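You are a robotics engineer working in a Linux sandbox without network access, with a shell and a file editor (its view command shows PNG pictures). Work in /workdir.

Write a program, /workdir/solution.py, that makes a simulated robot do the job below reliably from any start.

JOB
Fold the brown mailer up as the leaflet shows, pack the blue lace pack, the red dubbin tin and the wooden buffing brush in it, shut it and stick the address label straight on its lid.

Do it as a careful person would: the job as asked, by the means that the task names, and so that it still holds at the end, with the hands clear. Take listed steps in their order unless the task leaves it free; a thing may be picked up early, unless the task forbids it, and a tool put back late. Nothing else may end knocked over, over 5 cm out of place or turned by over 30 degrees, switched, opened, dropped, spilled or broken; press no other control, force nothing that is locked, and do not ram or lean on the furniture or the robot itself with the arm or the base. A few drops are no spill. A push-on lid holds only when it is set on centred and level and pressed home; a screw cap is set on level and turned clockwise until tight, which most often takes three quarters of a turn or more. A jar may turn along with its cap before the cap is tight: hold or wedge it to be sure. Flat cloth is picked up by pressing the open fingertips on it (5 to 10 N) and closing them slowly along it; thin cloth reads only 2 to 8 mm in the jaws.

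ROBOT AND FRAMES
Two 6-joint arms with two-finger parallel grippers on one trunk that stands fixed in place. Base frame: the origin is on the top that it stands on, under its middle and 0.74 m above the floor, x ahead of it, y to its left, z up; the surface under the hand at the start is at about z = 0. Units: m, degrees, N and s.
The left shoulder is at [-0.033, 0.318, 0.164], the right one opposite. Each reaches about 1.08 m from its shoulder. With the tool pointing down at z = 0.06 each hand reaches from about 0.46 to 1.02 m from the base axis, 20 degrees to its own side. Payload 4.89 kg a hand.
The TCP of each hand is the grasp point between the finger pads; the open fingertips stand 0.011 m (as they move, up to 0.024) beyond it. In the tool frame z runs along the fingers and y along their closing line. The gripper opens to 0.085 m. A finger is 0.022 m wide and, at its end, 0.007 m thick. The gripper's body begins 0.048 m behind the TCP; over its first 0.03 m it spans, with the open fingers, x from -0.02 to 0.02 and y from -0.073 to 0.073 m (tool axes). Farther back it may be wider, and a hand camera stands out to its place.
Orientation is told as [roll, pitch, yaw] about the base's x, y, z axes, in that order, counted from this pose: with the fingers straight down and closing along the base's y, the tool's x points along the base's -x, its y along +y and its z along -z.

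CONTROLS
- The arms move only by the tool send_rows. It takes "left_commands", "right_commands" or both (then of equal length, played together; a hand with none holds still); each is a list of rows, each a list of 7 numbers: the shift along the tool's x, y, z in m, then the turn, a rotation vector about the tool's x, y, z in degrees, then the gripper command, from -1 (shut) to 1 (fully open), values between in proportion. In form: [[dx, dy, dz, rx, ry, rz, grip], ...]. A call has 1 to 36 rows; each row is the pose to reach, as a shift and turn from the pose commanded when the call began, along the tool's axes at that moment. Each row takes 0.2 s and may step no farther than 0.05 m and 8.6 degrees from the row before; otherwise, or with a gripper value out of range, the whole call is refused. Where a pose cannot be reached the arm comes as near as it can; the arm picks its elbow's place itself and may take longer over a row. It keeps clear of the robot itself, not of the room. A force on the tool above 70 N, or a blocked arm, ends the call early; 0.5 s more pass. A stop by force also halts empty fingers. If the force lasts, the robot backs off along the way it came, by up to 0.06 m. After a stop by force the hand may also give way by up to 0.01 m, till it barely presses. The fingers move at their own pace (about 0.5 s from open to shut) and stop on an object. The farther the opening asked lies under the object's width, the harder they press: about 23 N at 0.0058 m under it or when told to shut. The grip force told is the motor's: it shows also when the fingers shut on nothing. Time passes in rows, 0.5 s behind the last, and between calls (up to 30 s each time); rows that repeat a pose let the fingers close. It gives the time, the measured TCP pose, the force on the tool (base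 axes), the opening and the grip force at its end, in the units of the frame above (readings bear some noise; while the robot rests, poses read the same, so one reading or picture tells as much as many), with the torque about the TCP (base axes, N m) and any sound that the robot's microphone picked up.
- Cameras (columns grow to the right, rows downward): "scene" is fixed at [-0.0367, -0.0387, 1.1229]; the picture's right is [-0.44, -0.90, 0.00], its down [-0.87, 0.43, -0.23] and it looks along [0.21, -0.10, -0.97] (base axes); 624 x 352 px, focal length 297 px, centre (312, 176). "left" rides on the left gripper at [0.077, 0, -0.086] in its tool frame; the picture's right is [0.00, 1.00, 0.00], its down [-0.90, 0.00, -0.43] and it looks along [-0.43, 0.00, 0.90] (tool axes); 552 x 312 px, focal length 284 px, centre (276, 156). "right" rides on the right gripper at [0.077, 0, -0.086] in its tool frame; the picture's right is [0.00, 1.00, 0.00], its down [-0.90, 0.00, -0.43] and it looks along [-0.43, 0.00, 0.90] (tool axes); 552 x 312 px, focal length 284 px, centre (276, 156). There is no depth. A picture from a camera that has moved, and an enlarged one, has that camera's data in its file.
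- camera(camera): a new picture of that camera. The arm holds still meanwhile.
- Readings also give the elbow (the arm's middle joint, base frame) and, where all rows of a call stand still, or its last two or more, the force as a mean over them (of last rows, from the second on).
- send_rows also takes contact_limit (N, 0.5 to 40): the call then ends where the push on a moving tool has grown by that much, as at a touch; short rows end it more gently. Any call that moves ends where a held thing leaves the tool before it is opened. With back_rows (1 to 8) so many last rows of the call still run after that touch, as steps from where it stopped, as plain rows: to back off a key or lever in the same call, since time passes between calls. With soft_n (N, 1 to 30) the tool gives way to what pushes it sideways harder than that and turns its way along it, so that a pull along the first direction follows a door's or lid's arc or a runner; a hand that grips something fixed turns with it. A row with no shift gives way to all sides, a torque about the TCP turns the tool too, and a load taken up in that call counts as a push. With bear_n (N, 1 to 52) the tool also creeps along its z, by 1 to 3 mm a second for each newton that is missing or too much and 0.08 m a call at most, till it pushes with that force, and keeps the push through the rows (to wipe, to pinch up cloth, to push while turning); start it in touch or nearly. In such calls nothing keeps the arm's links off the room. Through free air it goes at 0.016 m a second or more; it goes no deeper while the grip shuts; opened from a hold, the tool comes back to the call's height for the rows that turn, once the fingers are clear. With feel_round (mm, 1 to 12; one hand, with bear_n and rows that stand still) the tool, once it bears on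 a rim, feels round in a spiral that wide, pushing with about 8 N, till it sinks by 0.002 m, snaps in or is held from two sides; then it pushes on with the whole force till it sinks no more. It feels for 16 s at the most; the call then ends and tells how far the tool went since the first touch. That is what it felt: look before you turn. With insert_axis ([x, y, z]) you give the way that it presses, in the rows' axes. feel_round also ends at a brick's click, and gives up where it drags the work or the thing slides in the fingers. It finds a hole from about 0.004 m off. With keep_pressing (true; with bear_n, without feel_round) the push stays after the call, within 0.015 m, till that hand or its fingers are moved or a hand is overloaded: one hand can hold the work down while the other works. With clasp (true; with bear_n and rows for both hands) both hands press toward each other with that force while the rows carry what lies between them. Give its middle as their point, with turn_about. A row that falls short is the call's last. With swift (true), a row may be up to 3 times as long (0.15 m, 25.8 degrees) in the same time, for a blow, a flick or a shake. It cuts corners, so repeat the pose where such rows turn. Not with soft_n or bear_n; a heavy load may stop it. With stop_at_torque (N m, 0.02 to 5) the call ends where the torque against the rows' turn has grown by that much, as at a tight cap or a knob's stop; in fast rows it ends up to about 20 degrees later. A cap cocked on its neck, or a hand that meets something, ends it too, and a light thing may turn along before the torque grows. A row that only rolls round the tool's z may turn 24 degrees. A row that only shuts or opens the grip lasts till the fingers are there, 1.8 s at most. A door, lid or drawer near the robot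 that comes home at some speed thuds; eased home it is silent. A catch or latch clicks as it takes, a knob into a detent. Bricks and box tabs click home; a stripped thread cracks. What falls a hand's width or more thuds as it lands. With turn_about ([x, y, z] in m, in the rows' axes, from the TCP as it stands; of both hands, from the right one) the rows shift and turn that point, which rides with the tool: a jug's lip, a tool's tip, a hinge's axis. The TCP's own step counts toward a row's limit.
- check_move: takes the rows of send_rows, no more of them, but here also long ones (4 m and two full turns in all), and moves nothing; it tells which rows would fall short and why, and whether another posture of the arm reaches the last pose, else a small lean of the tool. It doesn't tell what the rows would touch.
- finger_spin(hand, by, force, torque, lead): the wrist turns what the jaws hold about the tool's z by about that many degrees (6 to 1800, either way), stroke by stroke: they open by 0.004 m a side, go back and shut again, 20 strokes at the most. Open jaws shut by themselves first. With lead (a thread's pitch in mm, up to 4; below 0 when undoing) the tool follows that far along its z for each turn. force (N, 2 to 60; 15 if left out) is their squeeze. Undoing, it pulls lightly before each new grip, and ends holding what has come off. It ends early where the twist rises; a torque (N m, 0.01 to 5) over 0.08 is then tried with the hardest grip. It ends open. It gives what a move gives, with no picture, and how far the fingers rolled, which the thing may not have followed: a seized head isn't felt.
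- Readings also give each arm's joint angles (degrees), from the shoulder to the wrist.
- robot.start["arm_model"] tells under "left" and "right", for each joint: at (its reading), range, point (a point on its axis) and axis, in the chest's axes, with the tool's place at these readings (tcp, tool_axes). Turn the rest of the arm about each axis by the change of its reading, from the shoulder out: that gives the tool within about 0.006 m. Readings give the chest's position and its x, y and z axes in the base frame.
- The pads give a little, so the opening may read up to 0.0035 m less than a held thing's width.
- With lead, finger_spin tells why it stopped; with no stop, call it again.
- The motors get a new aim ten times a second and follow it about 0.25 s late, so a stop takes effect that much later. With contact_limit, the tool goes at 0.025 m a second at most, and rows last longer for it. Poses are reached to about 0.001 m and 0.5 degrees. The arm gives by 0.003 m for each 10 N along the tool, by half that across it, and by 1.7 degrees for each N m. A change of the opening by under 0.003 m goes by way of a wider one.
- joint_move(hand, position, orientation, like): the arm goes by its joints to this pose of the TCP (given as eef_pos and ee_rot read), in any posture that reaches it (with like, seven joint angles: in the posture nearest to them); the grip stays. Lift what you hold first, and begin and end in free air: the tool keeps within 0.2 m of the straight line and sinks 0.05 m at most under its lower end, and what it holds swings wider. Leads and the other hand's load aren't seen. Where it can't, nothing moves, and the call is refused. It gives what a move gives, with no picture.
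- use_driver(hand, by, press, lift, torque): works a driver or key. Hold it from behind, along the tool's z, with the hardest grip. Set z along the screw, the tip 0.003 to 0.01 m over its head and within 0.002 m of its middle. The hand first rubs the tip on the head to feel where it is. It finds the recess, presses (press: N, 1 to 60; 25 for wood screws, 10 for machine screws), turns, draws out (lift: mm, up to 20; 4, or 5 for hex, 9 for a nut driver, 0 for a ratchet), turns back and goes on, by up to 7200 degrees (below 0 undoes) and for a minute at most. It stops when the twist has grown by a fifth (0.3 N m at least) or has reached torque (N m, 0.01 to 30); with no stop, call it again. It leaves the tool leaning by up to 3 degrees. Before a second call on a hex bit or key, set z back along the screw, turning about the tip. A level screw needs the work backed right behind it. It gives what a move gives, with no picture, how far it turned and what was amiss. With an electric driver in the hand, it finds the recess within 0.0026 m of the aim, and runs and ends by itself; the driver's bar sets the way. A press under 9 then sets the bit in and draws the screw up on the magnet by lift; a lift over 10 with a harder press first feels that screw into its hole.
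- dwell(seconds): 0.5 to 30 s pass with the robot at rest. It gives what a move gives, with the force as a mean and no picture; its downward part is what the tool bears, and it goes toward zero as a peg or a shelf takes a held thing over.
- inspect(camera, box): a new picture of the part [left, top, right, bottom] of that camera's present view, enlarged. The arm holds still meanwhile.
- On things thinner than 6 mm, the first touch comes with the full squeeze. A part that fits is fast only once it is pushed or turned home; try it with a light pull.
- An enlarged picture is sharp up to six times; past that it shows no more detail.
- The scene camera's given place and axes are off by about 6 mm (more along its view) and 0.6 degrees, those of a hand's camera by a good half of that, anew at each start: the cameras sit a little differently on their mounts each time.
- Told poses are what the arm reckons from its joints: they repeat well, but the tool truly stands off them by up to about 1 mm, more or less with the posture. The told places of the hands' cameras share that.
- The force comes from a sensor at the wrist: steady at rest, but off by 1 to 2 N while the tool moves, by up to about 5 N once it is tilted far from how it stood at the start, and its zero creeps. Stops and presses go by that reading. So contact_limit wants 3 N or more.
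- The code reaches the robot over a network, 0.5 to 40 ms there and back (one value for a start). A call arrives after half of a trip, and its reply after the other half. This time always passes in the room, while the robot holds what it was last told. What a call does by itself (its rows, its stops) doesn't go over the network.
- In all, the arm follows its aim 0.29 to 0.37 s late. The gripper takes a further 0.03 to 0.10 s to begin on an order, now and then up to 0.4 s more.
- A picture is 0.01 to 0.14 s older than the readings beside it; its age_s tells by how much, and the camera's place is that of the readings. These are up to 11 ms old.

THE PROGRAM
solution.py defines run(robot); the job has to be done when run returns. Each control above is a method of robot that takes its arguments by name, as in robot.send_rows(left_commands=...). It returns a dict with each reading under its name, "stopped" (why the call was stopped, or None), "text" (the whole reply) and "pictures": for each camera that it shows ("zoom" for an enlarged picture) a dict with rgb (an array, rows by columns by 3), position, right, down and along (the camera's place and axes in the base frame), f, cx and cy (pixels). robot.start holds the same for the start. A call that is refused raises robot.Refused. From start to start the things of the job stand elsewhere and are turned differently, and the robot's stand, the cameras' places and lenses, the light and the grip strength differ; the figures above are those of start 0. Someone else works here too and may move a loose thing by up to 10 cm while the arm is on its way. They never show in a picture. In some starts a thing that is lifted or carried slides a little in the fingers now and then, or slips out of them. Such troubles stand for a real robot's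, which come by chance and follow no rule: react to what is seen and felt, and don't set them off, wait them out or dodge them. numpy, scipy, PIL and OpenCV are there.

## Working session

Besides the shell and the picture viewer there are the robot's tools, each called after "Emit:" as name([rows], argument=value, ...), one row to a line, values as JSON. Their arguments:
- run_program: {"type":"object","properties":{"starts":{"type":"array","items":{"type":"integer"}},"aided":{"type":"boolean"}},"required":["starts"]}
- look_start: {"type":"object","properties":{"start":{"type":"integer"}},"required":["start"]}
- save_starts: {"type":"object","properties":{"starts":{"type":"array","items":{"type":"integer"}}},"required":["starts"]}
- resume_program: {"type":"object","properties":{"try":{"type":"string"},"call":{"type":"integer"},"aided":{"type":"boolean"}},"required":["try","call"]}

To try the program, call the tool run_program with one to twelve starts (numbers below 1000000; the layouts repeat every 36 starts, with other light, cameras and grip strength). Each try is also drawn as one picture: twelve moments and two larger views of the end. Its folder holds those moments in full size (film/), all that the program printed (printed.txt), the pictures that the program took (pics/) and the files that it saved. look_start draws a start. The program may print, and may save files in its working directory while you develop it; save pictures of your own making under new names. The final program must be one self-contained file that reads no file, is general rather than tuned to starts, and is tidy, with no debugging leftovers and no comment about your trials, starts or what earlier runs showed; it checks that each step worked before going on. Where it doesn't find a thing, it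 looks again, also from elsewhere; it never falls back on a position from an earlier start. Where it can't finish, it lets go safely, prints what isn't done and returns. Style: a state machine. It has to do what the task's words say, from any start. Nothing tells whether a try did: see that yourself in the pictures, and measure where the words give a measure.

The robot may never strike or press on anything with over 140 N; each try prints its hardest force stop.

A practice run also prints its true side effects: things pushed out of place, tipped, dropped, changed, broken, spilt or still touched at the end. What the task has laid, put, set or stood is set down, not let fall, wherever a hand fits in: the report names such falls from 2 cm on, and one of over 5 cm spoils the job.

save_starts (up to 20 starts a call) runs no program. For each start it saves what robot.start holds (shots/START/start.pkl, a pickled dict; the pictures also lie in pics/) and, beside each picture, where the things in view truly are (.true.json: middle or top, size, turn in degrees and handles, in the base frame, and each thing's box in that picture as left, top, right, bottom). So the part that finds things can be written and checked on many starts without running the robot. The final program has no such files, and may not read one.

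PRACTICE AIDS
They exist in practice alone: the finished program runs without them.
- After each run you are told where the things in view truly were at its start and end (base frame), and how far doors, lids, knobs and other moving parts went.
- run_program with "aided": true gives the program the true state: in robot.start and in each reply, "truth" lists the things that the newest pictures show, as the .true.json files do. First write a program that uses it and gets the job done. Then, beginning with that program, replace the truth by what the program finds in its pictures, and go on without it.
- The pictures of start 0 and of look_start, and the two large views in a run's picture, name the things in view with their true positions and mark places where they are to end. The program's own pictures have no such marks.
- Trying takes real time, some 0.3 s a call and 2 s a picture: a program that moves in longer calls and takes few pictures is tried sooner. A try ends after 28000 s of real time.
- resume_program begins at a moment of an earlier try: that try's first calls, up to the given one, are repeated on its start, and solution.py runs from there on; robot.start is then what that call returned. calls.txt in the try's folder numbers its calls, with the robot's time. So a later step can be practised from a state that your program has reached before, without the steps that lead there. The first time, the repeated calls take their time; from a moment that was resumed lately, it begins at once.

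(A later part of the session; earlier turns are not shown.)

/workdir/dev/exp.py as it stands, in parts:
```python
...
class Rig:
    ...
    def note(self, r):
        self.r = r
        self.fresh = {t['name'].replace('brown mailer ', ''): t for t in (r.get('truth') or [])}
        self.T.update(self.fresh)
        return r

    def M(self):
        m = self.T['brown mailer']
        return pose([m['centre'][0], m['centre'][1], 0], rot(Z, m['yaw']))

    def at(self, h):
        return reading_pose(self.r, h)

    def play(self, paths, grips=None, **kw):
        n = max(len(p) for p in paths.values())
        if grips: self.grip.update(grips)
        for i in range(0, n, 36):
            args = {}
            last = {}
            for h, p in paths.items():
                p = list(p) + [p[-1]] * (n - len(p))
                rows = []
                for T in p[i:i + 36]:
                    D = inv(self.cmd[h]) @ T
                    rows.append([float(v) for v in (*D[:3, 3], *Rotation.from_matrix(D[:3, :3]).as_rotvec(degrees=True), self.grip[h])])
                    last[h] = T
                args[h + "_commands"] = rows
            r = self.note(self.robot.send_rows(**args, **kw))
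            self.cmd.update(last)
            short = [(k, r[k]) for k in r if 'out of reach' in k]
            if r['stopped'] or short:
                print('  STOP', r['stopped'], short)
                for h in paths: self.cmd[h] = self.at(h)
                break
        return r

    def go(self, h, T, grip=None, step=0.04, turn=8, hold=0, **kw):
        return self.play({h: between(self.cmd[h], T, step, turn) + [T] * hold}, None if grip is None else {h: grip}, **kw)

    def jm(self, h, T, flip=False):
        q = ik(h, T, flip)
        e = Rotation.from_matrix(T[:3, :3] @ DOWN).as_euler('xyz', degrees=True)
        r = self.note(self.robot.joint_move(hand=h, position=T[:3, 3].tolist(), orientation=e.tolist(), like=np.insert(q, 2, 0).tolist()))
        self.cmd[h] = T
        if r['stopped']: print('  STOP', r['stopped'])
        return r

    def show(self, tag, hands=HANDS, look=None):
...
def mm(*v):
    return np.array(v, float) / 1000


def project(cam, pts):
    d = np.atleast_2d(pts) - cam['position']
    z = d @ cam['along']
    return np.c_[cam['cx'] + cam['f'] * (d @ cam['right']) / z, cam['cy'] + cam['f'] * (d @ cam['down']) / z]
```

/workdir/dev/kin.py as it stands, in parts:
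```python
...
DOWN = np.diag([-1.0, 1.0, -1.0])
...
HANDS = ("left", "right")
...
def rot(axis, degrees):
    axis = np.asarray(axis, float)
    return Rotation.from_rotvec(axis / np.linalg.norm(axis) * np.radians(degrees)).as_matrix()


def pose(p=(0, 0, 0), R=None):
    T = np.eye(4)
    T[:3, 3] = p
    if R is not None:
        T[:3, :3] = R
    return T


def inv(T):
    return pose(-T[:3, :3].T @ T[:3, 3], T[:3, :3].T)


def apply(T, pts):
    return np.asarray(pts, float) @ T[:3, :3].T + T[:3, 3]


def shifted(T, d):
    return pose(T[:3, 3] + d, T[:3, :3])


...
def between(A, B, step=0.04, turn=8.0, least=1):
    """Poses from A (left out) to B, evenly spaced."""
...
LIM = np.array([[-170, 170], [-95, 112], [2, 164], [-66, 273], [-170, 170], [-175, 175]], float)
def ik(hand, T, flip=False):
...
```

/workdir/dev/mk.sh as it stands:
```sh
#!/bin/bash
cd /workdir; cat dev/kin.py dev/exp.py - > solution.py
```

Emit:
run_program(starts=[31,28], aided=true)

```text
start 31: the program crashed; ended at 2 s after 2 calls; force stops 0; side effects: none; picture: runs/007_start31/film.png
truly, at the start (base frame, m): brown mailer middle [0.223, 0.353, 0.002], turned 111.0 degrees; blue lace pack middle [0.135, 0.667, 0.018], turned 15.0 degrees; brown mailer inside top [0.219, 0.352, 0.003], turned 111.0 degrees; red dubbin tin middle [0.11, 0.754, 0.018], turned 11.0 degrees; wooden buffing brush middle [0.076, 0.837, 0.019], turned 22.0 degrees; address label middle [0.215, 0.005, 0.075], turned 111.0 degrees; goods board middle [0.105, 0.752, 0.005], turned 19.0 degrees; brown mailer left inner wall middle [0.302, 0.142, 0.002], turned to 0.0 degrees (shut 90.0, open 0.0); brown mailer left wall top middle [0.288, 0.181, 0.002], turned to 0.0 degrees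 (shut 90.0, open 0.0); brown mailer right inner wall middle [0.144, 0.564, 0.002], turned to 0.0 degrees (shut 90.0, open 0.0); brown mailer right front ear middle [0.269, 0.505, 0.002], turned to -0.0 degrees (shut 90.0, open 0.0); brown mailer left front ear middle [0.358, 0.268, 0.002], turned to -0.0 degrees (shut 90.0, open 0.0); brown mailer right wall top middle [0.159, 0.525, 0.002], turned to 0.0 degrees (shut 90.0, open 0.0); brown mailer left outer wall middle [0.273, 0.22, 0.002], turned to -0.0 degrees (shut 90.0, open 0.0); label feeder middle [0.181, -0.008, 0.038], turned 111.0 degrees; brown mailer right outer wall middle [0.173, 0.486, 0.002], turned to -0.0 degrees (shut 90.0, open 0.0)
truly, at the end (base frame, m): brown mailer middle [0.223, 0.353, 0.002], turned 111.0 degrees; blue lace pack middle [0.135, 0.667, 0.018], turned 15.0 degrees; brown mailer inside top [0.219, 0.352, 0.003], turned 111.0 degrees; red dubbin tin middle [0.11, 0.754, 0.018], turned 11.0 degrees; wooden buffing brush middle [0.076, 0.837, 0.019], turned 22.0 degrees; address label middle [0.215, 0.005, 0.075], turned 111.0 degrees; goods board middle [0.105, 0.752, 0.005], turned 19.0 degrees; brown mailer right inner wall middle [0.144, 0.564, 0.002], turned to 0.0 degrees (shut 90.0, open 0.0); brown mailer right front ear middle [0.269, 0.505, 0.002], turned to -0.0 degrees (shut 90.0, open 0.0); brown mailer right wall top middle [0.159, 0.525, 0.002], turned to 0.0 degrees (shut 90.0, open 0.0); brown mailer right outer wall middle [0.173, 0.486, 0.002], turned to -0.0 degrees (shut 90.0, open 0.0); label feeder middle [0.181, -0.008, 0.038], turned 111.0 degrees; brown mailer front wall middle [0.314, 0.387, 0.002], turned to 0.0 degrees (shut 90.0, open 0.0)
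truly, parts that move: brown mailer left inner wall turns from 90 (shut) to 0 (open) degrees: 0 at the start, 0 to 0 on the way, 0 at the end; brown mailer left wall top turns from 90 (shut) to 0 (open) degrees: 0 at the start, 0 to 0 on the way, 0 at the end; brown mailer right inner wall turns from 90 (shut) to 0 (open) degrees: 0 at the start, 0 to 0 on the way, 0 at the end; brown mailer right front ear turns from 90 (shut) to 0 (open) degrees: -0 at the start, -0 to -0 on the way, -0 at the end; brown mailer left front ear turns from 90 (shut) to 0 (open) degrees: -0 at the start, -0 to -0 on the way, -0 at the end; brown mailer right wall top turns from 90 (shut) to 0 (open) degrees: 0 at the start, 0 to 0 on the way, 0 at the end; brown mailer left outer wall turns from 90 (shut) to 0 (open) degrees: -0 at the start, -0 to -0 on the way, -0 at the end; brown mailer right outer wall turns from 90 (shut) to 0 (open) degrees: -0 at the start, -0 to -0 on the way, -0 at the end
[ 0.7 -0.8  0.4]
Traceback (most recent call last):
  File "solution.py", line 178, in run
    robot.inspect(camera='scene',box=[int(u[0,0]-h/2),int(u[1,1]),int(u[0,0]+h/2),int(u[0,1])])
    ~~~~~~~~~~~~~^^^^^^^^^^^^^^^^^^^^^^^^^^^^^^^^^^^^^^^^^^^^^^^^^^^^^^^^^^^^^^^^^^^^^^^^^^^^^^
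Refused: -35 is not a number from 0 to 352

start 28: the program ran to its end; ended at 22 s after 15 calls; force stops 0; side effects: none; picture: runs/007_start28/film.png
truly, at the start (base frame, m): brown mailer middle [0.264, -0.175, 0.002], turned 120.0 degrees; brown mailer inside top [0.261, -0.177, 0.003], turned 120.0 degrees; red dubbin tin middle [0.208, -0.655, 0.018], turned -83.0 degrees; wooden buffing brush middle [0.294, -0.627, 0.019], turned -72.0 degrees; address label middle [0.105, 0.16, 0.075], turned -76.0 degrees; mailer leaflet middle [0.561, -0.169, 0.133], turned -89.0 degrees; goods board middle [0.207, -0.651, 0.005], turned -75.0 degrees; brown mailer front wall middle [0.348, -0.126, 0.002], turned to 0.0 degrees (shut 90.0, open 0.0); brown mailer left front ear middle [0.411, -0.236, 0.002], turned to -0.0 degrees (shut 90.0, open 0.0); brown mailer right front ear middle [0.284, -0.018, 0.002], turned to -0.0 degrees (shut 90.0, open 0.0)
truly, at the end (base frame, m): brown mailer middle [0.264, -0.176, 0.002], turned 120.0 degrees; brown mailer inside top [0.261, -0.178, 0.003], turned 120.0 degrees; red dubbin tin middle [0.208, -0.655, 0.018], turned -83.0 degrees; wooden buffing brush middle [0.294, -0.627, 0.019], turned -72.0 degrees; address label middle [0.105, 0.16, 0.075], turned -76.0 degrees; brown mailer front wall middle [0.348, -0.127, 0.002], turned to -0.0 degrees (shut 90.0, open 0.0); brown mailer right front ear middle [0.284, -0.018, 0.002], turned to -0.0 degrees (shut 90.0, open 0.0); brown mailer left back ear middle [0.245, -0.333, 0.002], turned to 0.0 degrees (shut 90.0, open 0.0); brown mailer back wall middle [0.18, -0.225, 0.002], turned to -0.0 degrees (shut 90.0, open 0.0); brown mailer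 right outer wall middle [0.193, -0.053, 0.002], turned to 0.0 degrees (shut 90.0, open 0.0); brown mailer left outer wall middle [0.335, -0.298, 0.002], turned to -0.0 degrees (shut 90.0, open 0.0); brown mailer left front ear middle [0.411, -0.237, 0.002], turned to 0.0 degrees (shut 90.0, open 0.0); brown mailer left lid wing middle [0.158, -0.377, 0.002], turned to 0.0 degrees (shut 90.0, open 0.0); brown mailer lid middle [0.097, -0.273, 0.002], turned to 0.0 degrees (shut 90.0, open 0.0); brown mailer left wall top middle [0.357, -0.334, 0.002], turned to 0.0 degrees (shut 90.0, open 0.0); brown mailer right wall top middle [0.172, -0.017, 0.002], turned to -0.0 degrees (shut 90.0, open 0.0)
truly, parts that move: brown mailer front wall turns from 90 (shut) to 0 (open) degrees: 0 at the start, 0 to 0 on the way, -0 at the end; brown mailer left front ear turns from 90 (shut) to 0 (open) degrees: -0 at the start, -0 to -0 on the way, 0 at the end; brown mailer right front ear turns from 90 (shut) to 0 (open) degrees: -0 at the start, -0 to -0 on the way, -0 at the end; brown mailer right inner wall turns from 90 (shut) to 0 (open) degrees: 0 at the start, 0 to 0 on the way, 0 at the end; brown mailer right wall top turns from 90 (shut) to 0 (open) degrees: 0 at the start, 0 to 0 on the way, -0 at the end; brown mailer right outer wall turns from 90 (shut) to 0 (open) degrees: -0 at the start, -0 to -0 on the way, 0 at the end; brown mailer left inner wall turns from 90 (shut) to 0 (open) degrees: 0 at the start, 0 to 0 on the way, 0 at the end; brown mailer left outer wall turns from 90 (shut) to 0 (open) degrees: -0 at the start, -0 to -0 on the way, -0 at the end
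[ 21.  -49.6 159.2 124.4  92.3  -8.7]
  STOP None [('right hand out of reach, approached as far as the arm can', "row 7 (row 7: the arm would meet the robot's body; short by 0.005 m and 0.0 degrees)")]
  STOP None [('right hand out of reach, approached as far as the arm can', "row 1 (row 1: the arm would meet the robot's body; short by 0.035 m and 2.0 degrees)")]
  STOP None [('right hand out of reach, approached as far as the arm can', "row 2 (row 2: the arm would meet the robot's body; short by 0.003 m and 0.0 degrees)")]
  STOP None [('right hand out of reach, approached as far as the arm can', "row 1 (row 1: the arm would meet the robot's body; short by 0.005 m and 0.0 degrees)")]
press t=8 | l [ 238.8 -237.2  299.7] F[ 0.1 -0.2  0.1] g85.1 | r [-66.5  72.1 146.6] F[-0.1  0.6  0.1] g85.1 | M [0.264, -0.175, 0.002] y120 t0 
[ 39.   24.6 107.6 128.6  99.3 -21.3]
  STOP stopped in row 8 (left hand): the force on the tool changed by as much as was asked; the commanded pose now lies on the row's line, as far along as the tool got []
table t=15 | l [  39.8 -157.1   24.7] F[-0.4 -0.2  0.8] g0.0 | r [-66.5  72.1 146.6] F[-0.1  0.9  0.9] g85.1 | M [0.264, -0.175, 0.002] y120 t0 
hover t=16 | l [  39.7 -156.6   24.6] F[-0.5 -1.4  2.9] g0.0 | r [-66.5  72.1 146.6] F[-0.3  0.7  0.7] g85.1 | M [0.264, -0.175, 0.002] y120 t0 
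  STOP stopped in row 3 (left hand): the force on the tool changed by as much as was asked; the commanded pose now lies on the row's line, as far along as the tool got []
edge t=17 | l [  39.6 -155.8   24.4] F[0.7 1.8 3.9] g0.0 | r [-66.5  72.2 146.6] F[-0.1  0.8  0.9] g85.1 | M [0.264, -0.175, 0.002] y120 t0 
edge t=18 | l [  39.7 -148.    24.4] F[-1.4 -5.1  7.4] g0.0 | r [-66.5  72.2 146.6] F[-0.1  0.8  0.8] g85.1 | M [0.264, -0.175, 0.002] y120 t0 
lift t=21 | l [  41.2 -136.1   59.5] F[-0.1 -0.3  0. ] g0.0 | r [-65.7  71.6 146.6] F[-0.   0.4  0.7] g85.1 | M [0.264, -0.176, 0.002] y120 t0 
27.716766119003296
```

```bash
cd /workdir && cat >> dev/exp.py <<'E'

def rows_of(T0, path, grip):
    out = []
    for T in path:
        D = inv(T0) @ T
        out.append([float(v) for v in (*D[:3, 3], *Rotation.from_matrix(D[:3, :3]).as_rotvec(degrees=True), grip)])
    return out

E
dev/mk.sh <<'E'
def run(robot):
    g=Rig(robot); t0=time.time()
    cam=robot.start['pictures']['scene']; c=cam['position']
    p=np.array([0.45,-0.1,0.22]); d=c-p; yaw=np.degrees(np.arctan2(d[1],d[0]))
    for a,gr in ((90,1),(180,1),(180,-1),(90,-1),(0,-1),(-90,0)):
        g.go('right',pose(p,rot(Z,yaw+a)@DOWN),grip=gr)
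        u=project(cam,[p+[0,0,-0.03],p+[0,0,0.2]]); h=u[0,1]-u[1,1]
        robot.inspect(camera='scene',box=[int(u[0,0]-h/2),max(0,int(u[1,1])),int(u[0,0]+h/2),int(u[0,1])])
    g.go('right',pose([0.45,-0.3,0.25],DOWN),grip=1)
    T0=g.cmd['right']
    for p in ([0.15,-0.35,0.05],[0.0,0.0,0.1]):
        t0=time.time()
        r=robot.check_move(right_commands=rows_of(T0,between(T0,pose(p,DOWN),least=12),1))
        print(r['text'],list(r.keys()),time.time()-t0)
        r=robot.check_move(right_commands=rows_of(T0,[pose(p,DOWN)],1))
        print(r['text'],time.time()-t0)
E
```

```text
(no output)
```

Emit:
run_program(starts=[31])

```text
start 31: the program ran to its end; ended at 19 s after 17 calls; force stops 0; side effects: none; picture: runs/008_start31/film.png
truly, at the start (base frame, m): brown mailer middle [0.223, 0.353, 0.002], turned 111.0 degrees; blue lace pack middle [0.135, 0.667, 0.018], turned 15.0 degrees; brown mailer inside top [0.219, 0.352, 0.003], turned 111.0 degrees; red dubbin tin middle [0.11, 0.754, 0.018], turned 11.0 degrees; wooden buffing brush middle [0.076, 0.837, 0.019], turned 22.0 degrees; address label middle [0.215, 0.005, 0.075], turned 111.0 degrees; goods board middle [0.105, 0.752, 0.005], turned 19.0 degrees; brown mailer left inner wall middle [0.302, 0.142, 0.002], turned to 0.0 degrees (shut 90.0, open 0.0); brown mailer left wall top middle [0.288, 0.181, 0.002], turned to 0.0 degrees (shut 90.0, open 0.0); brown mailer right inner wall middle [0.144, 0.564, 0.002], turned to 0.0 degrees (shut 90.0, open 0.0); brown mailer right front ear middle [0.269, 0.505, 0.002], turned to -0.0 degrees (shut 90.0, open 0.0); brown mailer left front ear middle [0.358, 0.268, 0.002], turned to -0.0 degrees (shut 90.0,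 open 0.0); brown mailer right wall top middle [0.159, 0.525, 0.002], turned to 0.0 degrees (shut 90.0, open 0.0); brown mailer left outer wall middle [0.273, 0.22, 0.002], turned to -0.0 degrees (shut 90.0, open 0.0); label feeder middle [0.181, -0.008, 0.038], turned 111.0 degrees; brown mailer right outer wall middle [0.173, 0.486, 0.002], turned to -0.0 degrees (shut 90.0, open 0.0)
truly, at the end (base frame, m): brown mailer middle [0.223, 0.353, 0.002], turned 111.0 degrees; blue lace pack middle [0.135, 0.667, 0.018], turned 15.0 degrees; brown mailer inside top [0.219, 0.352, 0.003], turned 111.0 degrees; red dubbin tin middle [0.11, 0.754, 0.018], turned 11.0 degrees; wooden buffing brush middle [0.076, 0.837, 0.019], turned 22.0 degrees; address label middle [0.215, 0.005, 0.075], turned 111.0 degrees; goods board middle [0.105, 0.752, 0.005], turned 19.0 degrees; brown mailer right inner wall middle [0.144, 0.564, 0.002], turned to 0.0 degrees (shut 90.0, open 0.0); brown mailer right front ear middle [0.269, 0.505, 0.002], turned to -0.0 degrees (shut 90.0, open 0.0); brown mailer right wall top middle [0.159, 0.525, 0.002], turned to 0.0 degrees (shut 90.0, open 0.0); brown mailer right outer wall middle [0.173, 0.486, 0.002], turned to -0.0 degrees (shut 90.0, open 0.0); brown mailer front wall middle [0.314, 0.387, 0.002], turned to 0.0 degrees (shut 90.0, open 0.0)
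truly, parts that move: brown mailer left inner wall turns from 90 (shut) to 0 (open) degrees: 0 at the start, 0 to 0 on the way, 0 at the end; brown mailer left wall top turns from 90 (shut) to 0 (open) degrees: 0 at the start, 0 to 0 on the way, 0 at the end; brown mailer right inner wall turns from 90 (shut) to 0 (open) degrees: 0 at the start, 0 to 0 on the way, 0 at the end; brown mailer right front ear turns from 90 (shut) to 0 (open) degrees: -0 at the start, -0 to -0 on the way, -0 at the end; brown mailer left front ear turns from 90 (shut) to 0 (open) degrees: -0 at the start, -0 to -0 on the way, -0 at the end; brown mailer right wall top turns from 90 (shut) to 0 (open) degrees: 0 at the start, 0 to 0 on the way, 0 at the end; brown mailer left outer wall turns from 90 (shut) to 0 (open) degrees: -0 at the start, -0 to -0 on the way, -0 at the end; brown mailer right outer wall turns from 90 (shut) to 0 (open) degrees: -0 at the start, -0 to -0 on the way, -0 at the end
  STOP None [('right hand out of reach, approached as far as the arm can', 'row 12 (row 12: joint 6 at its end (1 is at the shoulder); short by 0.001 m and 7.0 degrees)')]
right hand would fall short: row 8, 9, 10, 11, 12 (row 8: the arm would meet the robot's body; short by 0.005 m and 0.0 degrees; no clear posture reaches the last pose from here) ['stopped', 'text', 'right hand would fall short', 'pictures'] 0.9249041080474854
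right hand would fall short: row 1 (row 1: the arm would meet the robot's body; short by 0.127 m and 0.0 degrees; no clear posture reaches the last pose from here) 1.157933235168457
right hand would fall short: row 14, 15 (row 14: the arm would meet the robot's body; short by 0.023 m and 0.0 degrees; no clear posture reaches the last pose from here) ['stopped', 'text', 'right hand would fall short', 'pictures'] 0.28684377670288086
right hand would fall short: row 1 (row 1: the arm would meet the robot's body; short by 0.06 m and 0.0 degrees; no clear posture reaches the last pose from here) 0.5407230854034424
```

```bash
cd /workdir && python3 -c "
import cv2,glob,numpy as np,json
fs=sorted(glob.glob(sorted(glob.glob('runs/*'))[-1]+'/pics/*zoom*.png'))
ims=[]
for f in fs:
    c=json.load(open(f[:-3]+'json')); im=cv2.imread(f); im=(255*(im/255.)**0.55).astype(np.uint8); im=cv2.resize(im,None,fx=1.6,fy=1.6,interpolation=cv2.INTER_CUBIC)
    p=np.array([0.45,-0.1,0.22]); r=np.array(c['right'])
    for a in range(-100,101,20):
        for z in range(-20,201,20):
            d=p+r*a/1000+[0,0,z/1000]-c['position']; w=d@c['along']
            cv2.circle(im,(int(1.6*(c['cx']+c['f']*(d@r)/w)),int(1.6*(c['cy']+c['f']*(d@c['down'])/w))),2,(0,0,255) if a==0 and z%100==0 else (0,255,0),-1)
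    ims.append(im[:,200:800])
cv2.imwrite('pics/grip.png',np.vstack([np.hstack(ims[:3]),np.hstack(ims[3:])]))
"
```

```text
(no output)
```

View /workdir/pics/grip.png

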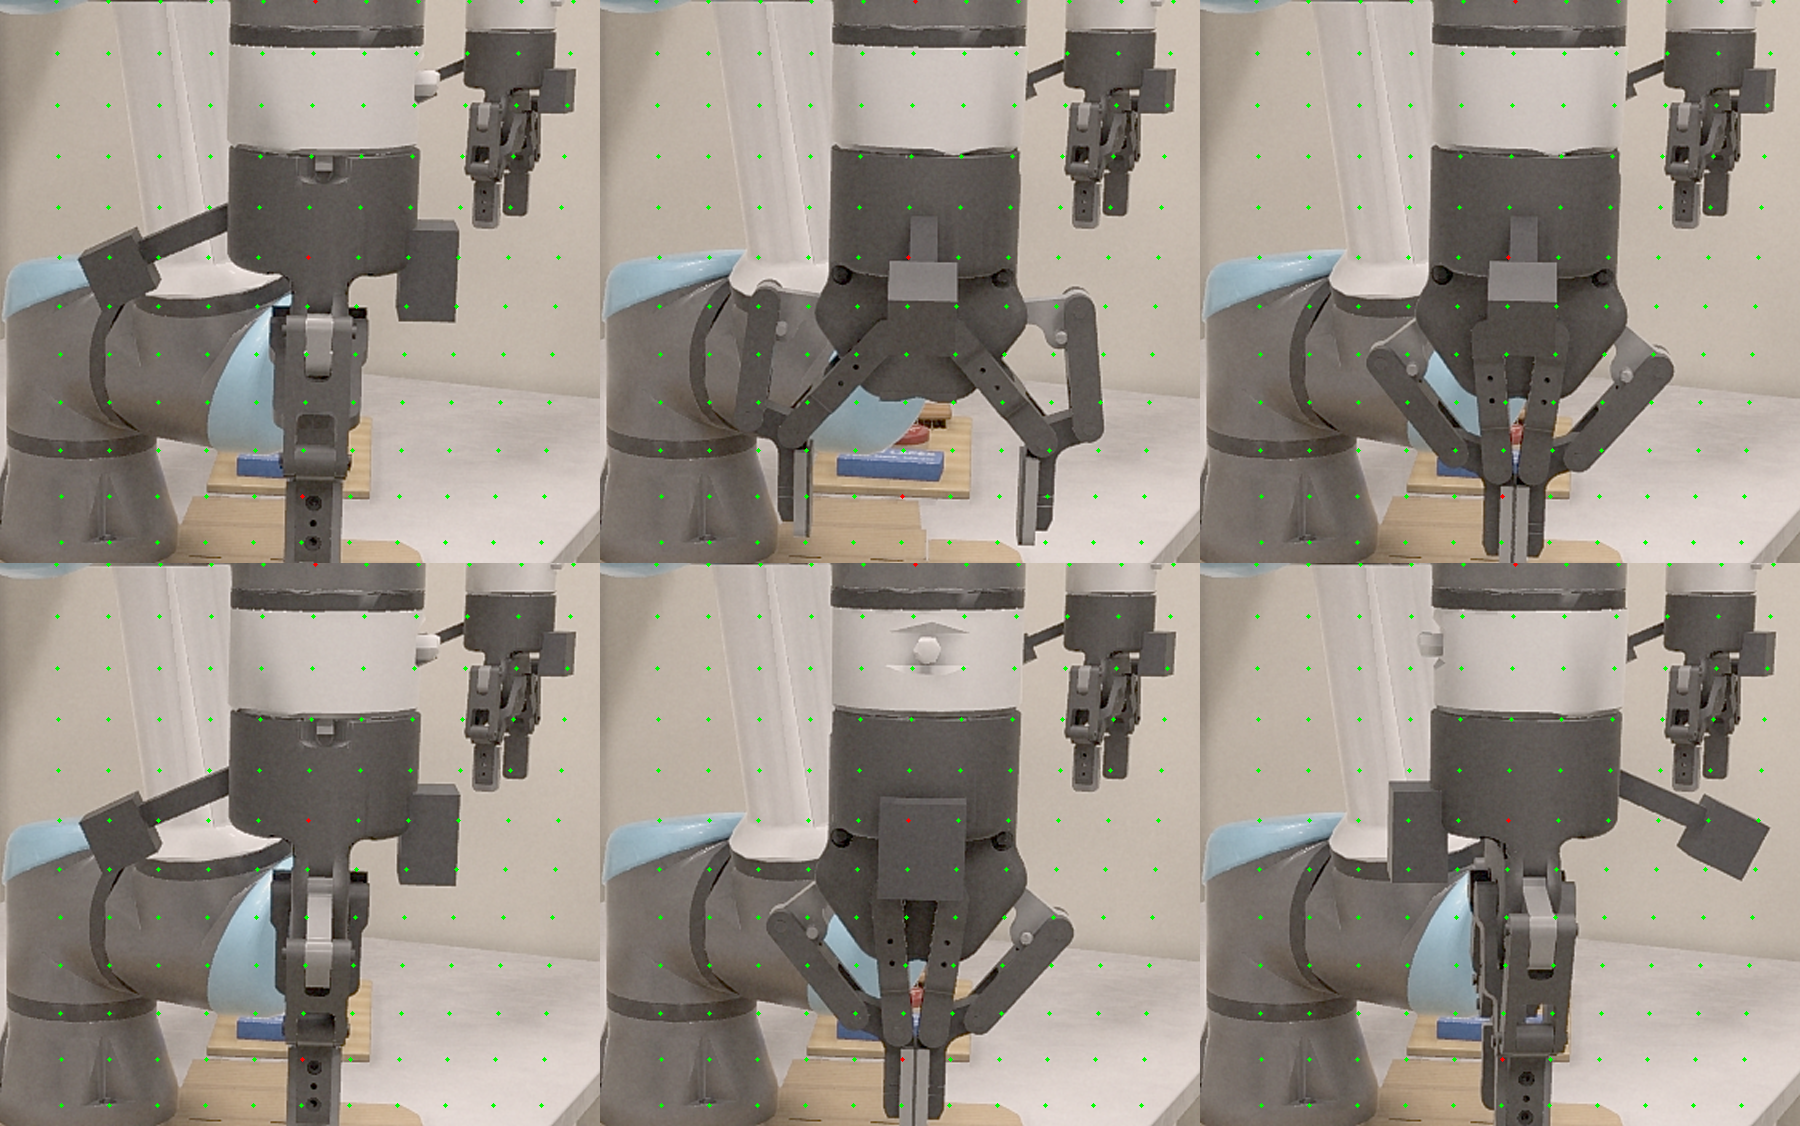

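```bash
cd /workdir
dev/mk.sh <<'E'
import pickle,re
def rnd(rng,lo,hi,tilt):
    a=rng.uniform(0,360)
    return pose(rng.uniform(lo,hi),rot(rot(Z,a)@X,tilt*rng.uniform()**1.3)@rot(Z,rng.uniform(-180,180))@DOWN)
def ok(h,path):
    q=[ik(h,T) for T in path]
    if any(v is None for v in q): return False
    q=np.array(q)
    return (q>LIM[:,0]+1).all() and (q<LIM[:,1]-1).all() and np.abs(np.diff(q,axis=0)).max()<25
def probe(robot):
    g=Rig(robot); rng=np.random.default_rng(0); out=[]
    g.jm('left',pose([0.45,0.35,0.3],DOWN)); g.jm('right',pose([0.45,-0.35,0.3],DOWN))
    t0=time.time()
    for k in range(900):
        if k==650: g.play({h:[g.cmd[h]] for h in HANDS},{h:-1 for h in HANDS})
        while True:
            if k<160: tg={'right':rnd(rng,[0.05,-0.55,0.0],[0.3,-0.15,0.2],70)}
            elif k<300: tg={HANDS[k%2]:rnd(rng,[-0.05,-0.1,0.0],[0.12,0.1,0.25],80)}
            elif k<380: tg={'right':rnd(rng,[0.05,0.15,0.0],[0.25,0.4,0.2],50),'left':rnd(rng,[0.2,0.3,0.1],[0.5,0.8,0.3],10)}
            else:
                c=rng.uniform([0.22,-0.15,0.05],[0.45,0.15,0.1])
                tg={'left':rnd(rng,c+[-.06,-.02,-.04],c+[.06,.08,.04],65),'right':rnd(rng,c+[-.06,-.08,-.04],c+[.06,.02,.04],65)}
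            P={}
            for h,T in tg.items():
                p=between(g.cmd[h],T,1,180,120); P[h]=p[5:72:6]+p[73::2]
            if all(ok(h,p) for h,p in P.items()): break
        try: r=robot.check_move(**{h+'_commands':rows_of(g.cmd[h],p,g.grip[h]) for h,p in P.items()})
        except robot.Refused as e: print(e); continue
        out.append(({h:np.array(P.get(h,[g.cmd[h]]*36)) for h in HANDS},g.grip['left'],r['text']))
    pickle.dump(out,open('probe.pkl','wb')); print(time.time()-t0)
def run(robot):
    g=Rig(robot); M=g.M(); t0=time.time(); print(t0%10000)
    if M[1,3]>0: return probe(robot)
    g.jm('left',pose([0.35,0.15,0.3],DOWN))
    g.jm('right',pose([0.35,-0.45,0.3],DOWN))
    T=M@pose(mm(40,45,100),rot(Z,-90)@DOWN); print(ik('right',T))
    g.jm('right',T)
    g.go('right',shifted(T,mm(0,0,-78)))
    g.go('right',shifted(T,mm(0,0,-95)),step=0.002,contact_limit=5)
    g.go('right',shifted(g.cmd['right'],mm(0,0,-6)),hold=2)
    g.show('press')
    R=rot(X,20)@rot(Z,180)@DOWN
    def tip(y,z,R=R): return M@pose(mm(40,y,z)-R@mm(0,-6.5,24),R)
    def arc(a,r=75): return tip(-58.9-r*np.cos(np.radians(a)),3+r*np.sin(np.radians(a)))
    g.go('left',g.cmd['left'],grip=-1)
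    R0=rot(Z,180)@DOWN
    g.jm('left',tip(-145,150,R0))
    g.go('left',tip(-145,8,R0))
    g.go('left',tip(-145,-5,R0),step=0.001,contact_limit=4); g.show('table',['left'])
    z=(inv(M)@g.at('left'))[2,3]*1000-24+1.0
    g.go('left',tip(-145,z,R0)); g.show('hover',['left'])
    g.go('left',tip(-130,z,R0),step=0.001,contact_limit=4); g.show('edge',['left'])
    g.go('left',tip(-134.5,z,R0)); g.show('edge',['left'])
    g.play({'left':[tip(-58.9-75*np.cos(a),z+75*np.sin(a),R0) for a in np.radians(np.arange(2,31,2))]}); g.show('lift',look='left')
    for a in (60,90,120):
        g.play({'left':between(g.cmd['left'],arc(35,65),0.005,3)+[arc(b,65) for b in range(40,a+1,5)]}); g.show('fold %d'%a,['left'])
        g.play({'left':[arc(b,65) for b in range(a,9,-10)]}); g.show('back',['left'])
        g.note(robot.dwell(seconds=10)); g.show('wait',[])
    print(time.time()-t0)
E
```

```text
(no output)
```

Emit:
run_program(starts=[28,8], aided=true)

```text
start 28: the program ran to its end; ended at 77 s after 24 calls; force stops 0; side effects: kit box is still touched; picture: runs/009_start28/film.png
truly, at the start (base frame, m): brown mailer middle [0.264, -0.175, 0.002], turned 120.0 degrees; brown mailer inside top [0.261, -0.177, 0.003], turned 120.0 degrees; red dubbin tin middle [0.208, -0.655, 0.018], turned -83.0 degrees; wooden buffing brush middle [0.294, -0.627, 0.019], turned -72.0 degrees; address label middle [0.105, 0.16, 0.075], turned -76.0 degrees; mailer leaflet middle [0.561, -0.169, 0.133], turned -89.0 degrees; goods board middle [0.207, -0.651, 0.005], turned -75.0 degrees; brown mailer front wall middle [0.348, -0.126, 0.002], turned to 0.0 degrees (shut 90.0, open 0.0); brown mailer left front ear middle [0.411, -0.236, 0.002], turned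 to -0.0 degrees (shut 90.0, open 0.0); brown mailer right front ear middle [0.284, -0.018, 0.002], turned to -0.0 degrees (shut 90.0, open 0.0)
truly, at the end (base frame, m): brown mailer middle [0.265, -0.175, 0.002], turned 120.0 degrees; brown mailer inside top [0.261, -0.177, 0.003], turned 120.0 degrees; wooden buffing brush middle [0.294, -0.627, 0.019], turned -72.0 degrees; address label middle [0.105, 0.16, 0.075], turned -76.0 degrees; brown mailer front wall middle [0.349, -0.126, 0.002], turned to -0.0 degrees (shut 90.0, open 0.0); brown mailer back wall middle [0.18, -0.224, 0.002], turned to 0.0 degrees (shut 90.0, open 0.0); brown mailer right front ear middle [0.284, -0.017, 0.002], turned to 0.0 degrees (shut 90.0, open 0.0); brown mailer right back ear middle [0.118, -0.114, 0.002], turned to 0.0 degrees (shut 90.0, open 0.0); brown mailer right outer wall middle [0.193, -0.052, 0.002], turned to 0.0 degrees (shut 90.0, open 0.0); brown mailer right wall top middle [0.172, -0.016, 0.002], turned to -0.0 degrees (shut 90.0, open 0.0); brown mailer lid middle [0.098, -0.272, 0.002], turned to -0.0 degrees (shut 90.0, open 0.0); brown mailer right lid wing middle [0.037, -0.168, 0.002], turned to 0.0 degrees (shut 90.0, open 0.0); brown mailer left front ear middle [0.412, -0.236, 0.002], turned to 0.0 degrees (shut 90.0, open 0.0); brown mailer left back ear middle [0.245, -0.333, 0.002], turned to 0.0 degrees (shut 90.0, open 0.0); brown mailer left outer wall middle [0.336, -0.298, 0.002], turned to 0.0 degrees (shut 90.0, open 0.0); brown mailer right inner wall middle [0.151, 0.019, 0.002], turned to 0.0 degrees (shut 90.0, open 0.0)
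truly, parts that move: brown mailer front wall turns from 90 (shut) to 0 (open) degrees: 0 at the start, 0 to 0 on the way, -0 at the end; brown mailer left front ear turns from 90 (shut) to 0 (open) degrees: -0 at the start, -0 to -0 on the way, 0 at the end; brown mailer right front ear turns from 90 (shut) to 0 (open) degrees: -0 at the start, -0 to -0 on the way, 0 at the end; brown mailer right inner wall turns from 90 (shut) to 0 (open) degrees: 0 at the start, 0 to 0 on the way, 0 at the end; brown mailer right wall top turns from 90 (shut) to 0 (open) degrees: 0 at the start, 0 to 0 on the way, -0 at the end; brown mailer right outer wall turns from 90 (shut) to 0 (open) degrees: -0 at the start, -0 to -0 on the way, 0 at the end; brown mailer left inner wall turns from 90 (shut) to 0 (open) degrees: 0 at the start, 0 to 0 on the way, 0 at the end; brown mailer left outer wall turns from 90 (shut) to 0 (open) degrees: -0 at the start, -0 to -0 on the way, 0 at the end
2679.5794627666473
[ 33.6 -23.  145.9 123.   90.    3.6]
  STOP stopped in row 6 (right hand): the force on the tool changed by as much as was asked; the commanded pose now lies on the row's line, as far along as the tool got []
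press t=10 | l [ 238.6 -236.9  299.7] F[ 0.1 -0.   0.1] g85.1 | r [40. 45. 13.] F[-0.7  5.6 19.4] g85.6 | M [0.264, -0.175, 0.002] y120 t0 
  STOP stopped in row 10 (left hand): the force on the tool changed by as much as was asked; the commanded pose now lies on the row's line, as far along as the tool got []
table t=17 | l [  39.9 -151.2   24.2] F[-0.3 -0.3  0.7] g0.0 | M [0.264, -0.175, 0.002] y120 t0 
hover t=18 | l [  39.9 -151.3   25.2] F[-0.3 -0.3  0.4] g0.0 | M [0.264, -0.175, 0.002] y120 t0 
  STOP stopped in row 14 (left hand): the force on the tool changed by as much as was asked; the commanded pose now lies on the row's line, as far along as the tool got []
edge t=21 | l [  40.6 -140.2   26.9] F[0.3 0.4 3.1] g0.0 | M [0.264, -0.176, 0.002] y120 t0 
edge t=22 | l [  40.6 -139.8   26.3] F[-0.7  3.3  6.6] g0.0 | M [0.265, -0.175, 0.002] y120 t0 
lift t=25 | l [  41.  -130.5   61. ] F[-0.3 -0.4 -0.2] g0.0 | r [40.5 45.8 13.5] F[-0.1  0.5  1. ] g85.1 | M [0.265, -0.175, 0.002] y120 t0 
fold 60 t=28 | l [  41.3 -105.4   77.3] F[ 0.  -0.7  0.1] g0.0 | M [0.265, -0.175, 0.002] y120 t0 
back t=30 | l [  40.6 -137.5   32.9] F[ 0.2 -0.2  1. ] g0.0 | M [0.265, -0.175, 0.002] y120 t0 
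wait t=41 | M [0.265, -0.175, 0.002] y120 t0 
fold 90 t=45 | l [ 41.2 -73.2  86.7] F[-0.2 -0.3  0.2] g0.0 | M [0.265, -0.175, 0.002] y120 t0 
back t=47 | l [  41.  -137.3   32.8] F[-0.2  0.   0.8] g0.0 | M [0.265, -0.175, 0.002] y120 t0 
wait t=58 | M [0.265, -0.175, 0.002] y120 t0 
fold 120 t=63 | l [ 41.1 -40.4  77.9] F[ 0.3 -0.7  0.9] g0.0 | M [0.265, -0.175, 0.002] y120 t0 
back t=66 | l [  41.5 -137.    33.2] F[-0.1 -0.8  0.7] g0.0 | M [0.265, -0.175, 0.002] y120 t0 
wait t=76 | M [0.265, -0.175, 0.002] y120 t0 
120.95953249931335

start 8: the program ran to its end; ended at 49 s after 903 calls; force stops 0; side effects: none; picture: runs/009_start8/film.png
truly, at the start (base frame, m): brown mailer middle [0.122, 0.24, 0.002], turned -171.0 degrees; brown mailer inside top [0.122, 0.236, 0.003], turned -171.0 degrees; address label middle [0.123, -0.152, 0.075], turned 88.0 degrees; brown mailer left lid wing middle [0.272, 0.069, 0.002], turned to 0.0 degrees (shut 90.0, open 0.0); brown mailer left back ear middle [0.262, 0.165, 0.002], turned to 0.0 degrees (shut 90.0, open 0.0); goods board middle [0.088, 0.718, 0.005], turned -160.0 degrees; brown mailer left inner wall middle [0.344, 0.276, 0.002], turned to 0.0 degrees (shut 90.0, open 0.0); brown mailer left wall top middle [0.303, 0.269, 0.002], turned to -0.0 degrees (shut 90.0, open 0.0); brown mailer left outer wall middle [0.262, 0.263, 0.002], turned to -0.0 degrees (shut 90.0, open 0.0); brown mailer tuck flap middle [0.167, -0.042, 0.002], turned to -0.0 degrees (shut 90.0, open 0.0); brown mailer lid middle [0.152, 0.049, 0.002], turned to -0.0 degrees (shut 90.0, open 0.0); brown mailer back wall middle [0.137, 0.144, 0.002], turned to -0.0 degrees (shut 90.0, open 0.0)
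truly, at the end (base frame, m): brown mailer middle [0.122, 0.24, 0.002], turned -171.0 degrees; brown mailer inside top [0.122, 0.236, 0.003], turned -171.0 degrees; address label middle [0.123, -0.152, 0.075], turned 88.0 degrees; brown mailer left inner wall middle [0.344, 0.276, 0.002], turned to 0.0 degrees (shut 90.0, open 0.0); brown mailer left wall top middle [0.303, 0.269, 0.002], turned to -0.0 degrees (shut 90.0, open 0.0); brown mailer left outer wall middle [0.262, 0.263, 0.002], turned to -0.0 degrees (shut 90.0, open 0.0); brown mailer left back ear middle [0.262, 0.165, 0.002], turned to 0.0 degrees (shut 90.0, open 0.0); brown mailer left lid wing middle [0.272, 0.069, 0.002], turned to 0.0 degrees (shut 90.0, open 0.0)
truly, parts that move: brown mailer left lid wing turns from 90 (shut) to 0 (open) degrees: 0 at the start, 0 to 0 on the way, 0 at the end; brown mailer left back ear turns from 90 (shut) to 0 (open) degrees: 0 at the start, 0 to 0 on the way, 0 at the end; brown mailer left inner wall turns from 90 (shut) to 0 (open) degrees: 0 at the start, 0 to 0 on the way, 0 at the end; brown mailer left wall top turns from 90 (shut) to 0 (open) degrees: -0 at the start, -0 to -0 on the way, -0 at the end; brown mailer left outer wall turns from 90 (shut) to 0 (open) degrees: -0 at the start, -0 to -0 on the way, -0 at the end; brown mailer tuck flap turns from 90 (shut) to 0 (open) degrees: -0 at the start, -0 to -0 on the way, -0 at the end; brown mailer lid turns from 90 (shut) to 0 (open) degrees: -0 at the start, -0 to -0 on the way, -0 at the end; brown mailer back wall turns from 90 (shut) to 0 (open) degrees: -0 at the start, -0 to -0 on the way, -0 at the end
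2680.1090421676636
351.9236891269684
```

```bash
cd /workdir && cp runs/009_start8/probe.pkl dev/ 2>/dev/null || find runs/009_start8 -name probe.pkl -exec cp {} dev/ \; ; sed -i "s/print('  STOP', r\['stopped'\], short)/if short or 'as was asked' not in r['stopped']: print('  STOP', r['stopped'], [v for k, v in short])/" dev/exp.py
dev/mk.sh <<'E'
def run(robot):
    g=Rig(robot); M=g.M(); t0=time.time()
    g.jm('left',pose([0.35,0.15,0.3],DOWN))
    g.jm('right',pose([0.35,-0.45,0.3],DOWN))
    T=M@pose(mm(50,60,100),rot(Z,-90)@DOWN)
    g.jm('right',T)
    g.go('right',shifted(T,mm(0,0,-84)))
    g.play({'right':[g.cmd['right']]*8},bear_n=15,keep_pressing=True)
    g.show('press',['right'])
    for name,grip,tilt,corner,low,push in (('inner8',1,8,(0,42.5,11),(0,49,11),1.0),('inner20',1,20,(0,42.5,11),(0,49,11),1.0),('back0',-1,0,(0,-6.5,24),(0,6.5,24),1.0),('inner4',1,4,(0,42.5,11),(0,49,11),2.0)):
        M=g.M()
        R=rot(X,tilt)@rot(Z,180)@DOWN
        def tip(y,z): return M@pose(mm(50,y,z)-R@mm(*corner),R)
        def now(): return apply(inv(M)@g.at('left'),mm(*corner))*1000
        g.go('left',tip(-142,60),grip=grip)
        g.go('left',tip(-142,7))
        g.go('left',tip(-142,-5),step=0.001,contact_limit=3)
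        z=now()[2]
        g.go('left',tip(-138,z+0.1),hold=2); g.show(name+' z=%.1f'%z,['left'])
        for y in np.arange(-136.5,-135.4+push,0.5):
            g.go('left',tip(y,z+0.1),hold=2); print('   ',y,now(),np.array(g.r['left_contact_force'])@M[:3,:3])
        r=-58.9-y
        g.play({'left':[tip(-58.9-r*np.cos(a),z+r*np.sin(a)) for a in np.radians(np.arange(1,9,1))]}); g.show('lift')
        g.go('left',tip(-150,15)); g.show('off',[])
E
cd dev; python3 -c "
import pickle,collections,re
D=pickle.load(open('probe.pkl','rb'))
C=collections.Counter()
for k,(P,g,t) in enumerate(D):
    C[(0 if k<160 else 1 if k<300 else 2 if k<380 else 3,tuple(re.findall(r'\(row \d+: ([^;]*);',t)))]+=1
for k in sorted(C): print(k,C[k])
print(D[500][2]);print(D[501][2])
"
```

```text
(0, ()) 99
(0, ("the arm would meet the robot's body",)) 61
(1, ()) 59
(1, ('the arm would meet the other arm',)) 6
(1, ("the arm would meet the robot's body",)) 75
(2, ()) 22
(2, ('the arm would meet the other arm',)) 40
(2, ('the arm would meet the other arm', 'the arm would meet the other arm')) 10
(2, ("the arm would meet the robot's body",)) 4
(2, ("the arm would meet the robot's body", 'the arm would meet the other arm')) 4
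(3, ()) 373
(3, ('the arm would meet the other arm',)) 67
(3, ('the arm would meet the other arm', 'the arm would meet the other arm')) 65
(3, ('the arm would meet the other arm', "the arm would meet the robot's body")) 1
(3, ("the arm would meet the robot's body",)) 14
left hand would fall short: row 26, 27, 28 (row 26: the arm would meet the other arm; short by 0.006 m and 0.0 degrees; another posture of the arm reaches the last pose)
right hand would fall short: row 27 (row 27: the arm would meet the other arm; short by 0.005 m and 0.0 degrees; another posture of the arm reaches the last pose)
every row is in reach
```

Emit:
run_program(starts=[28], aided=true)

```text
start 28: the program ran to its end; ended at 74 s after 51 calls; force stops 0; side effects: kit box is still touched; kit box back is still touched; picture: runs/010_start28/film.png
truly, at the start (base frame, m): brown mailer middle [0.264, -0.175, 0.002], turned 120.0 degrees; brown mailer inside top [0.261, -0.177, 0.003], turned 120.0 degrees; red dubbin tin middle [0.208, -0.655, 0.018], turned -83.0 degrees; wooden buffing brush middle [0.294, -0.627, 0.019], turned -72.0 degrees; address label middle [0.105, 0.16, 0.075], turned -76.0 degrees; mailer leaflet middle [0.561, -0.169, 0.133], turned -89.0 degrees; goods board middle [0.207, -0.651, 0.005], turned -75.0 degrees; brown mailer front wall middle [0.348, -0.126, 0.002], turned to 0.0 degrees (shut 90.0, open 0.0); brown mailer left front ear middle [0.411, -0.236, 0.002], turned to -0.0 degrees (shut 90.0, open 0.0); brown mailer right front ear middle [0.284, -0.018, 0.002], turned to -0.0 degrees (shut 90.0, open 0.0)
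truly, at the end (base frame, m): brown mailer middle [0.264, -0.175, 0.002], turned 120.0 degrees; brown mailer inside top [0.261, -0.177, 0.003], turned 120.0 degrees; red dubbin tin middle [0.208, -0.655, 0.018], turned -83.0 degrees; wooden buffing brush middle [0.294, -0.627, 0.019], turned -72.0 degrees; address label middle [0.105, 0.16, 0.075], turned -76.0 degrees; brown mailer front wall middle [0.348, -0.126, 0.002], turned to 0.5 degrees (shut 90.0, open 0.0); brown mailer back wall middle [0.18, -0.225, 0.002], turned to 0.0 degrees (shut 90.0, open 0.0); brown mailer right front ear middle [0.283, -0.018, 0.002], turned to -0.0 degrees (shut 90.0, open 0.0); brown mailer right back ear middle [0.117, -0.115, 0.002], turned to 0.0 degrees (shut 90.0, open 0.0); brown mailer right outer wall middle [0.192, -0.053, 0.002], turned to 0.1 degrees (shut 90.0, open 0.0); brown mailer lid middle [0.097, -0.273, 0.002], turned to 0.0 degrees (shut 90.0, open 0.0); brown mailer right wall top middle [0.171, -0.017, 0.002], turned to -0.0 degrees (shut 90.0, open 0.0); brown mailer right lid wing middle [0.037, -0.168, 0.002], turned to 0.0 degrees (shut 90.0, open 0.0); brown mailer left front ear middle [0.411, -0.236, 0.002], turned to -0.0 degrees (shut 90.0, open 0.0); brown mailer left back ear middle [0.245, -0.333, 0.002], turned to 0.0 degrees (shut 90.0, open 0.0); brown mailer right inner wall middle [0.15, 0.019, 0.002], turned to -0.0 degrees (shut 90.0, open 0.0)
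truly, parts that move: brown mailer front wall turns from 90 (shut) to 0 (open) degrees: 0 at the start, 0 to 4.2 on the way, 0.5 at the end; brown mailer left front ear turns from 90 (shut) to 0 (open) degrees: -0 at the start, -0 to -0 on the way, -0 at the end; brown mailer right front ear turns from 90 (shut) to 0 (open) degrees: -0 at the start, -0 to -0 on the way, -0 at the end; brown mailer right inner wall turns from 90 (shut) to 0 (open) degrees: 0 at the start, 0 to 0 on the way, -0 at the end; brown mailer right wall top turns from 90 (shut) to 0 (open) degrees: 0 at the start, 0 to 0 on the way, -0 at the end; brown mailer right outer wall turns from 90 (shut) to 0 (open) degrees: -0 at the start, -0 to 0.1 on the way, 0.1 at the end; brown mailer left inner wall turns from 90 (shut) to 0 (open) degrees: 0 at the start, 0 to 0 on the way, 0 at the end; brown mailer left outer wall turns from 90 (shut) to 0 (open) degrees: -0 at the start, -0 to -0 on the way, 0 at the end
press t=9 | r [49.7 60.  13.3] F[-0.7  4.4 13.6] g85.6 | M [0.264, -0.175, 0.002] y120 t0 
inner8 z=0.8 t=16 | l [ 49.6 -97.3  17.7] F[-0.1 -0.3  0. ] g85.1 | M [0.264, -0.175, 0.002] y120 t0 
    -136.5 [  49.5 -136.7    0.8] [-0.2 -0.5 -0.1]
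    -136.0 [  49.8 -136.     0.9] [-0.2 -0.5  0.3]
    -135.5 [  49.8 -136.     1. ] [ 0.  -0.4  0.2]
    -135.0 [  49.8 -135.4    1. ] [-0.5 -3.2  0. ]
    -134.5 [  49.9 -135.1    0.9] [-0.6 -4.8 -0.2]
lift t=25 | l [ 49.6 -94.2  27.9] F[-0.4 -3.9 -0.6] g85.1 | r [49.9 60.  13.4] F[-0.5  1.  12.9] g85.6 | M [0.264, -0.175, 0.003] y120 t2 bw=2 fw=3
off t=27 | M [0.264, -0.175, 0.002] y120 t0 fw=1
inner20 z=1.9 t=32 | l [  50.2 -101.4   26.8] F[ 0.5 -1.2  1.2] g85.1 | M [0.264, -0.175, 0.002] y120 t0 fw=1
    -136.5 [  50.2 -135.9    1.9] [-0.  -0.4  0.3]
    -136.0 [  50.2 -136.     1.9] [ 0.2 -0.5  0.6]
    -135.5 [  50.3 -135.     2. ] [-0.  -0.7  0.6]
    -135.0 [  50.3 -135.     2. ] [ 0.2 -1.1  0.3]
    -134.5 [  50.3 -134.8    2.1] [ 0.2 -3.1  0.2]
lift t=40 | l [ 50.4 -98.1  37.4] F[-0.  -3.2 -0.7] g85.1 | r [49.8 60.  13.4] F[-0.3  1.3 13.6] g85.6 | M [0.264, -0.175, 0.004] y120 t2 bw=2 fw=3
off t=41 | M [0.264, -0.175, 0.002] y120 t0 fw=1
back0 z=0.3 t=47 | l [  50.4 -144.    24.1] F[-0.2 -0.2  0.3] g0.0 | M [0.264, -0.175, 0.002] y120 t0 fw=1
    -136.5 [  50.8 -136.5    0.5] [-0.2 -0.2  0.3]
    -136.0 [  50.6 -135.4    0.1] [-0.1  0.   0. ]
    -135.5 [  50.6 -135.4    0.1] [-0.1  0.   0.1]
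    -135.0 [  50.7 -135.1    0.1] [-0.3 -2.3 -0.2]
    -134.5 [  50.6 -135.     0.1] [-0.3 -3.4  0. ]
lift t=56 | l [  50.6 -141.    34.6] F[-0.  -2.9 -0.6] g0.0 | r [49.9 60.1 13.4] F[-0.7  1.7 14.1] g85.6 | M [0.264, -0.175, 0.004] y120 t2 bw=2 fw=3
off t=56 | M [0.264, -0.175, 0.002] y120 t0 fw=1
inner4 z=0.5 t=62 | l [ 50.2 -96.1  14.6] F[-0.1 -0.4  1. ] g85.1 | M [0.264, -0.175, 0.002] y120 t0 fw=1
    -136.5 [  50.7 -135.9    0.9] [-0.1 -0.5  0.7]
    -136.0 [  50.7 -135.9    0.9] [-0.3 -0.7  0.6]
    -135.5 [  50.6 -135.6    0.9] [-0.4 -3.   0.5]
    -135.0 [  50.7 -135.5    0.9] [-0.5 -3.9  0.3]
    -134.5 [  50.7 -135.5    0.9] [-0.2 -4.1  0.3]
    -134.0 [  50.7 -135.4    0.9] [-0.4 -6.7  0.2]
    -133.5 [  50.7 -135.4    0.9] [-0.2 -6.6  0.4]
lift t=73 | l [ 50.8 -93.   25.1] F[-0.6 -8.7 -0.6] g85.6 | r [49.8 60.1 13.3] F[-0.8  5.3 17.5] g85.6 | M [0.264, -0.175, 0.003] y120 t2 bw=2 fw=4
off t=74 | M [0.264, -0.175, 0.002] y120 t0
```

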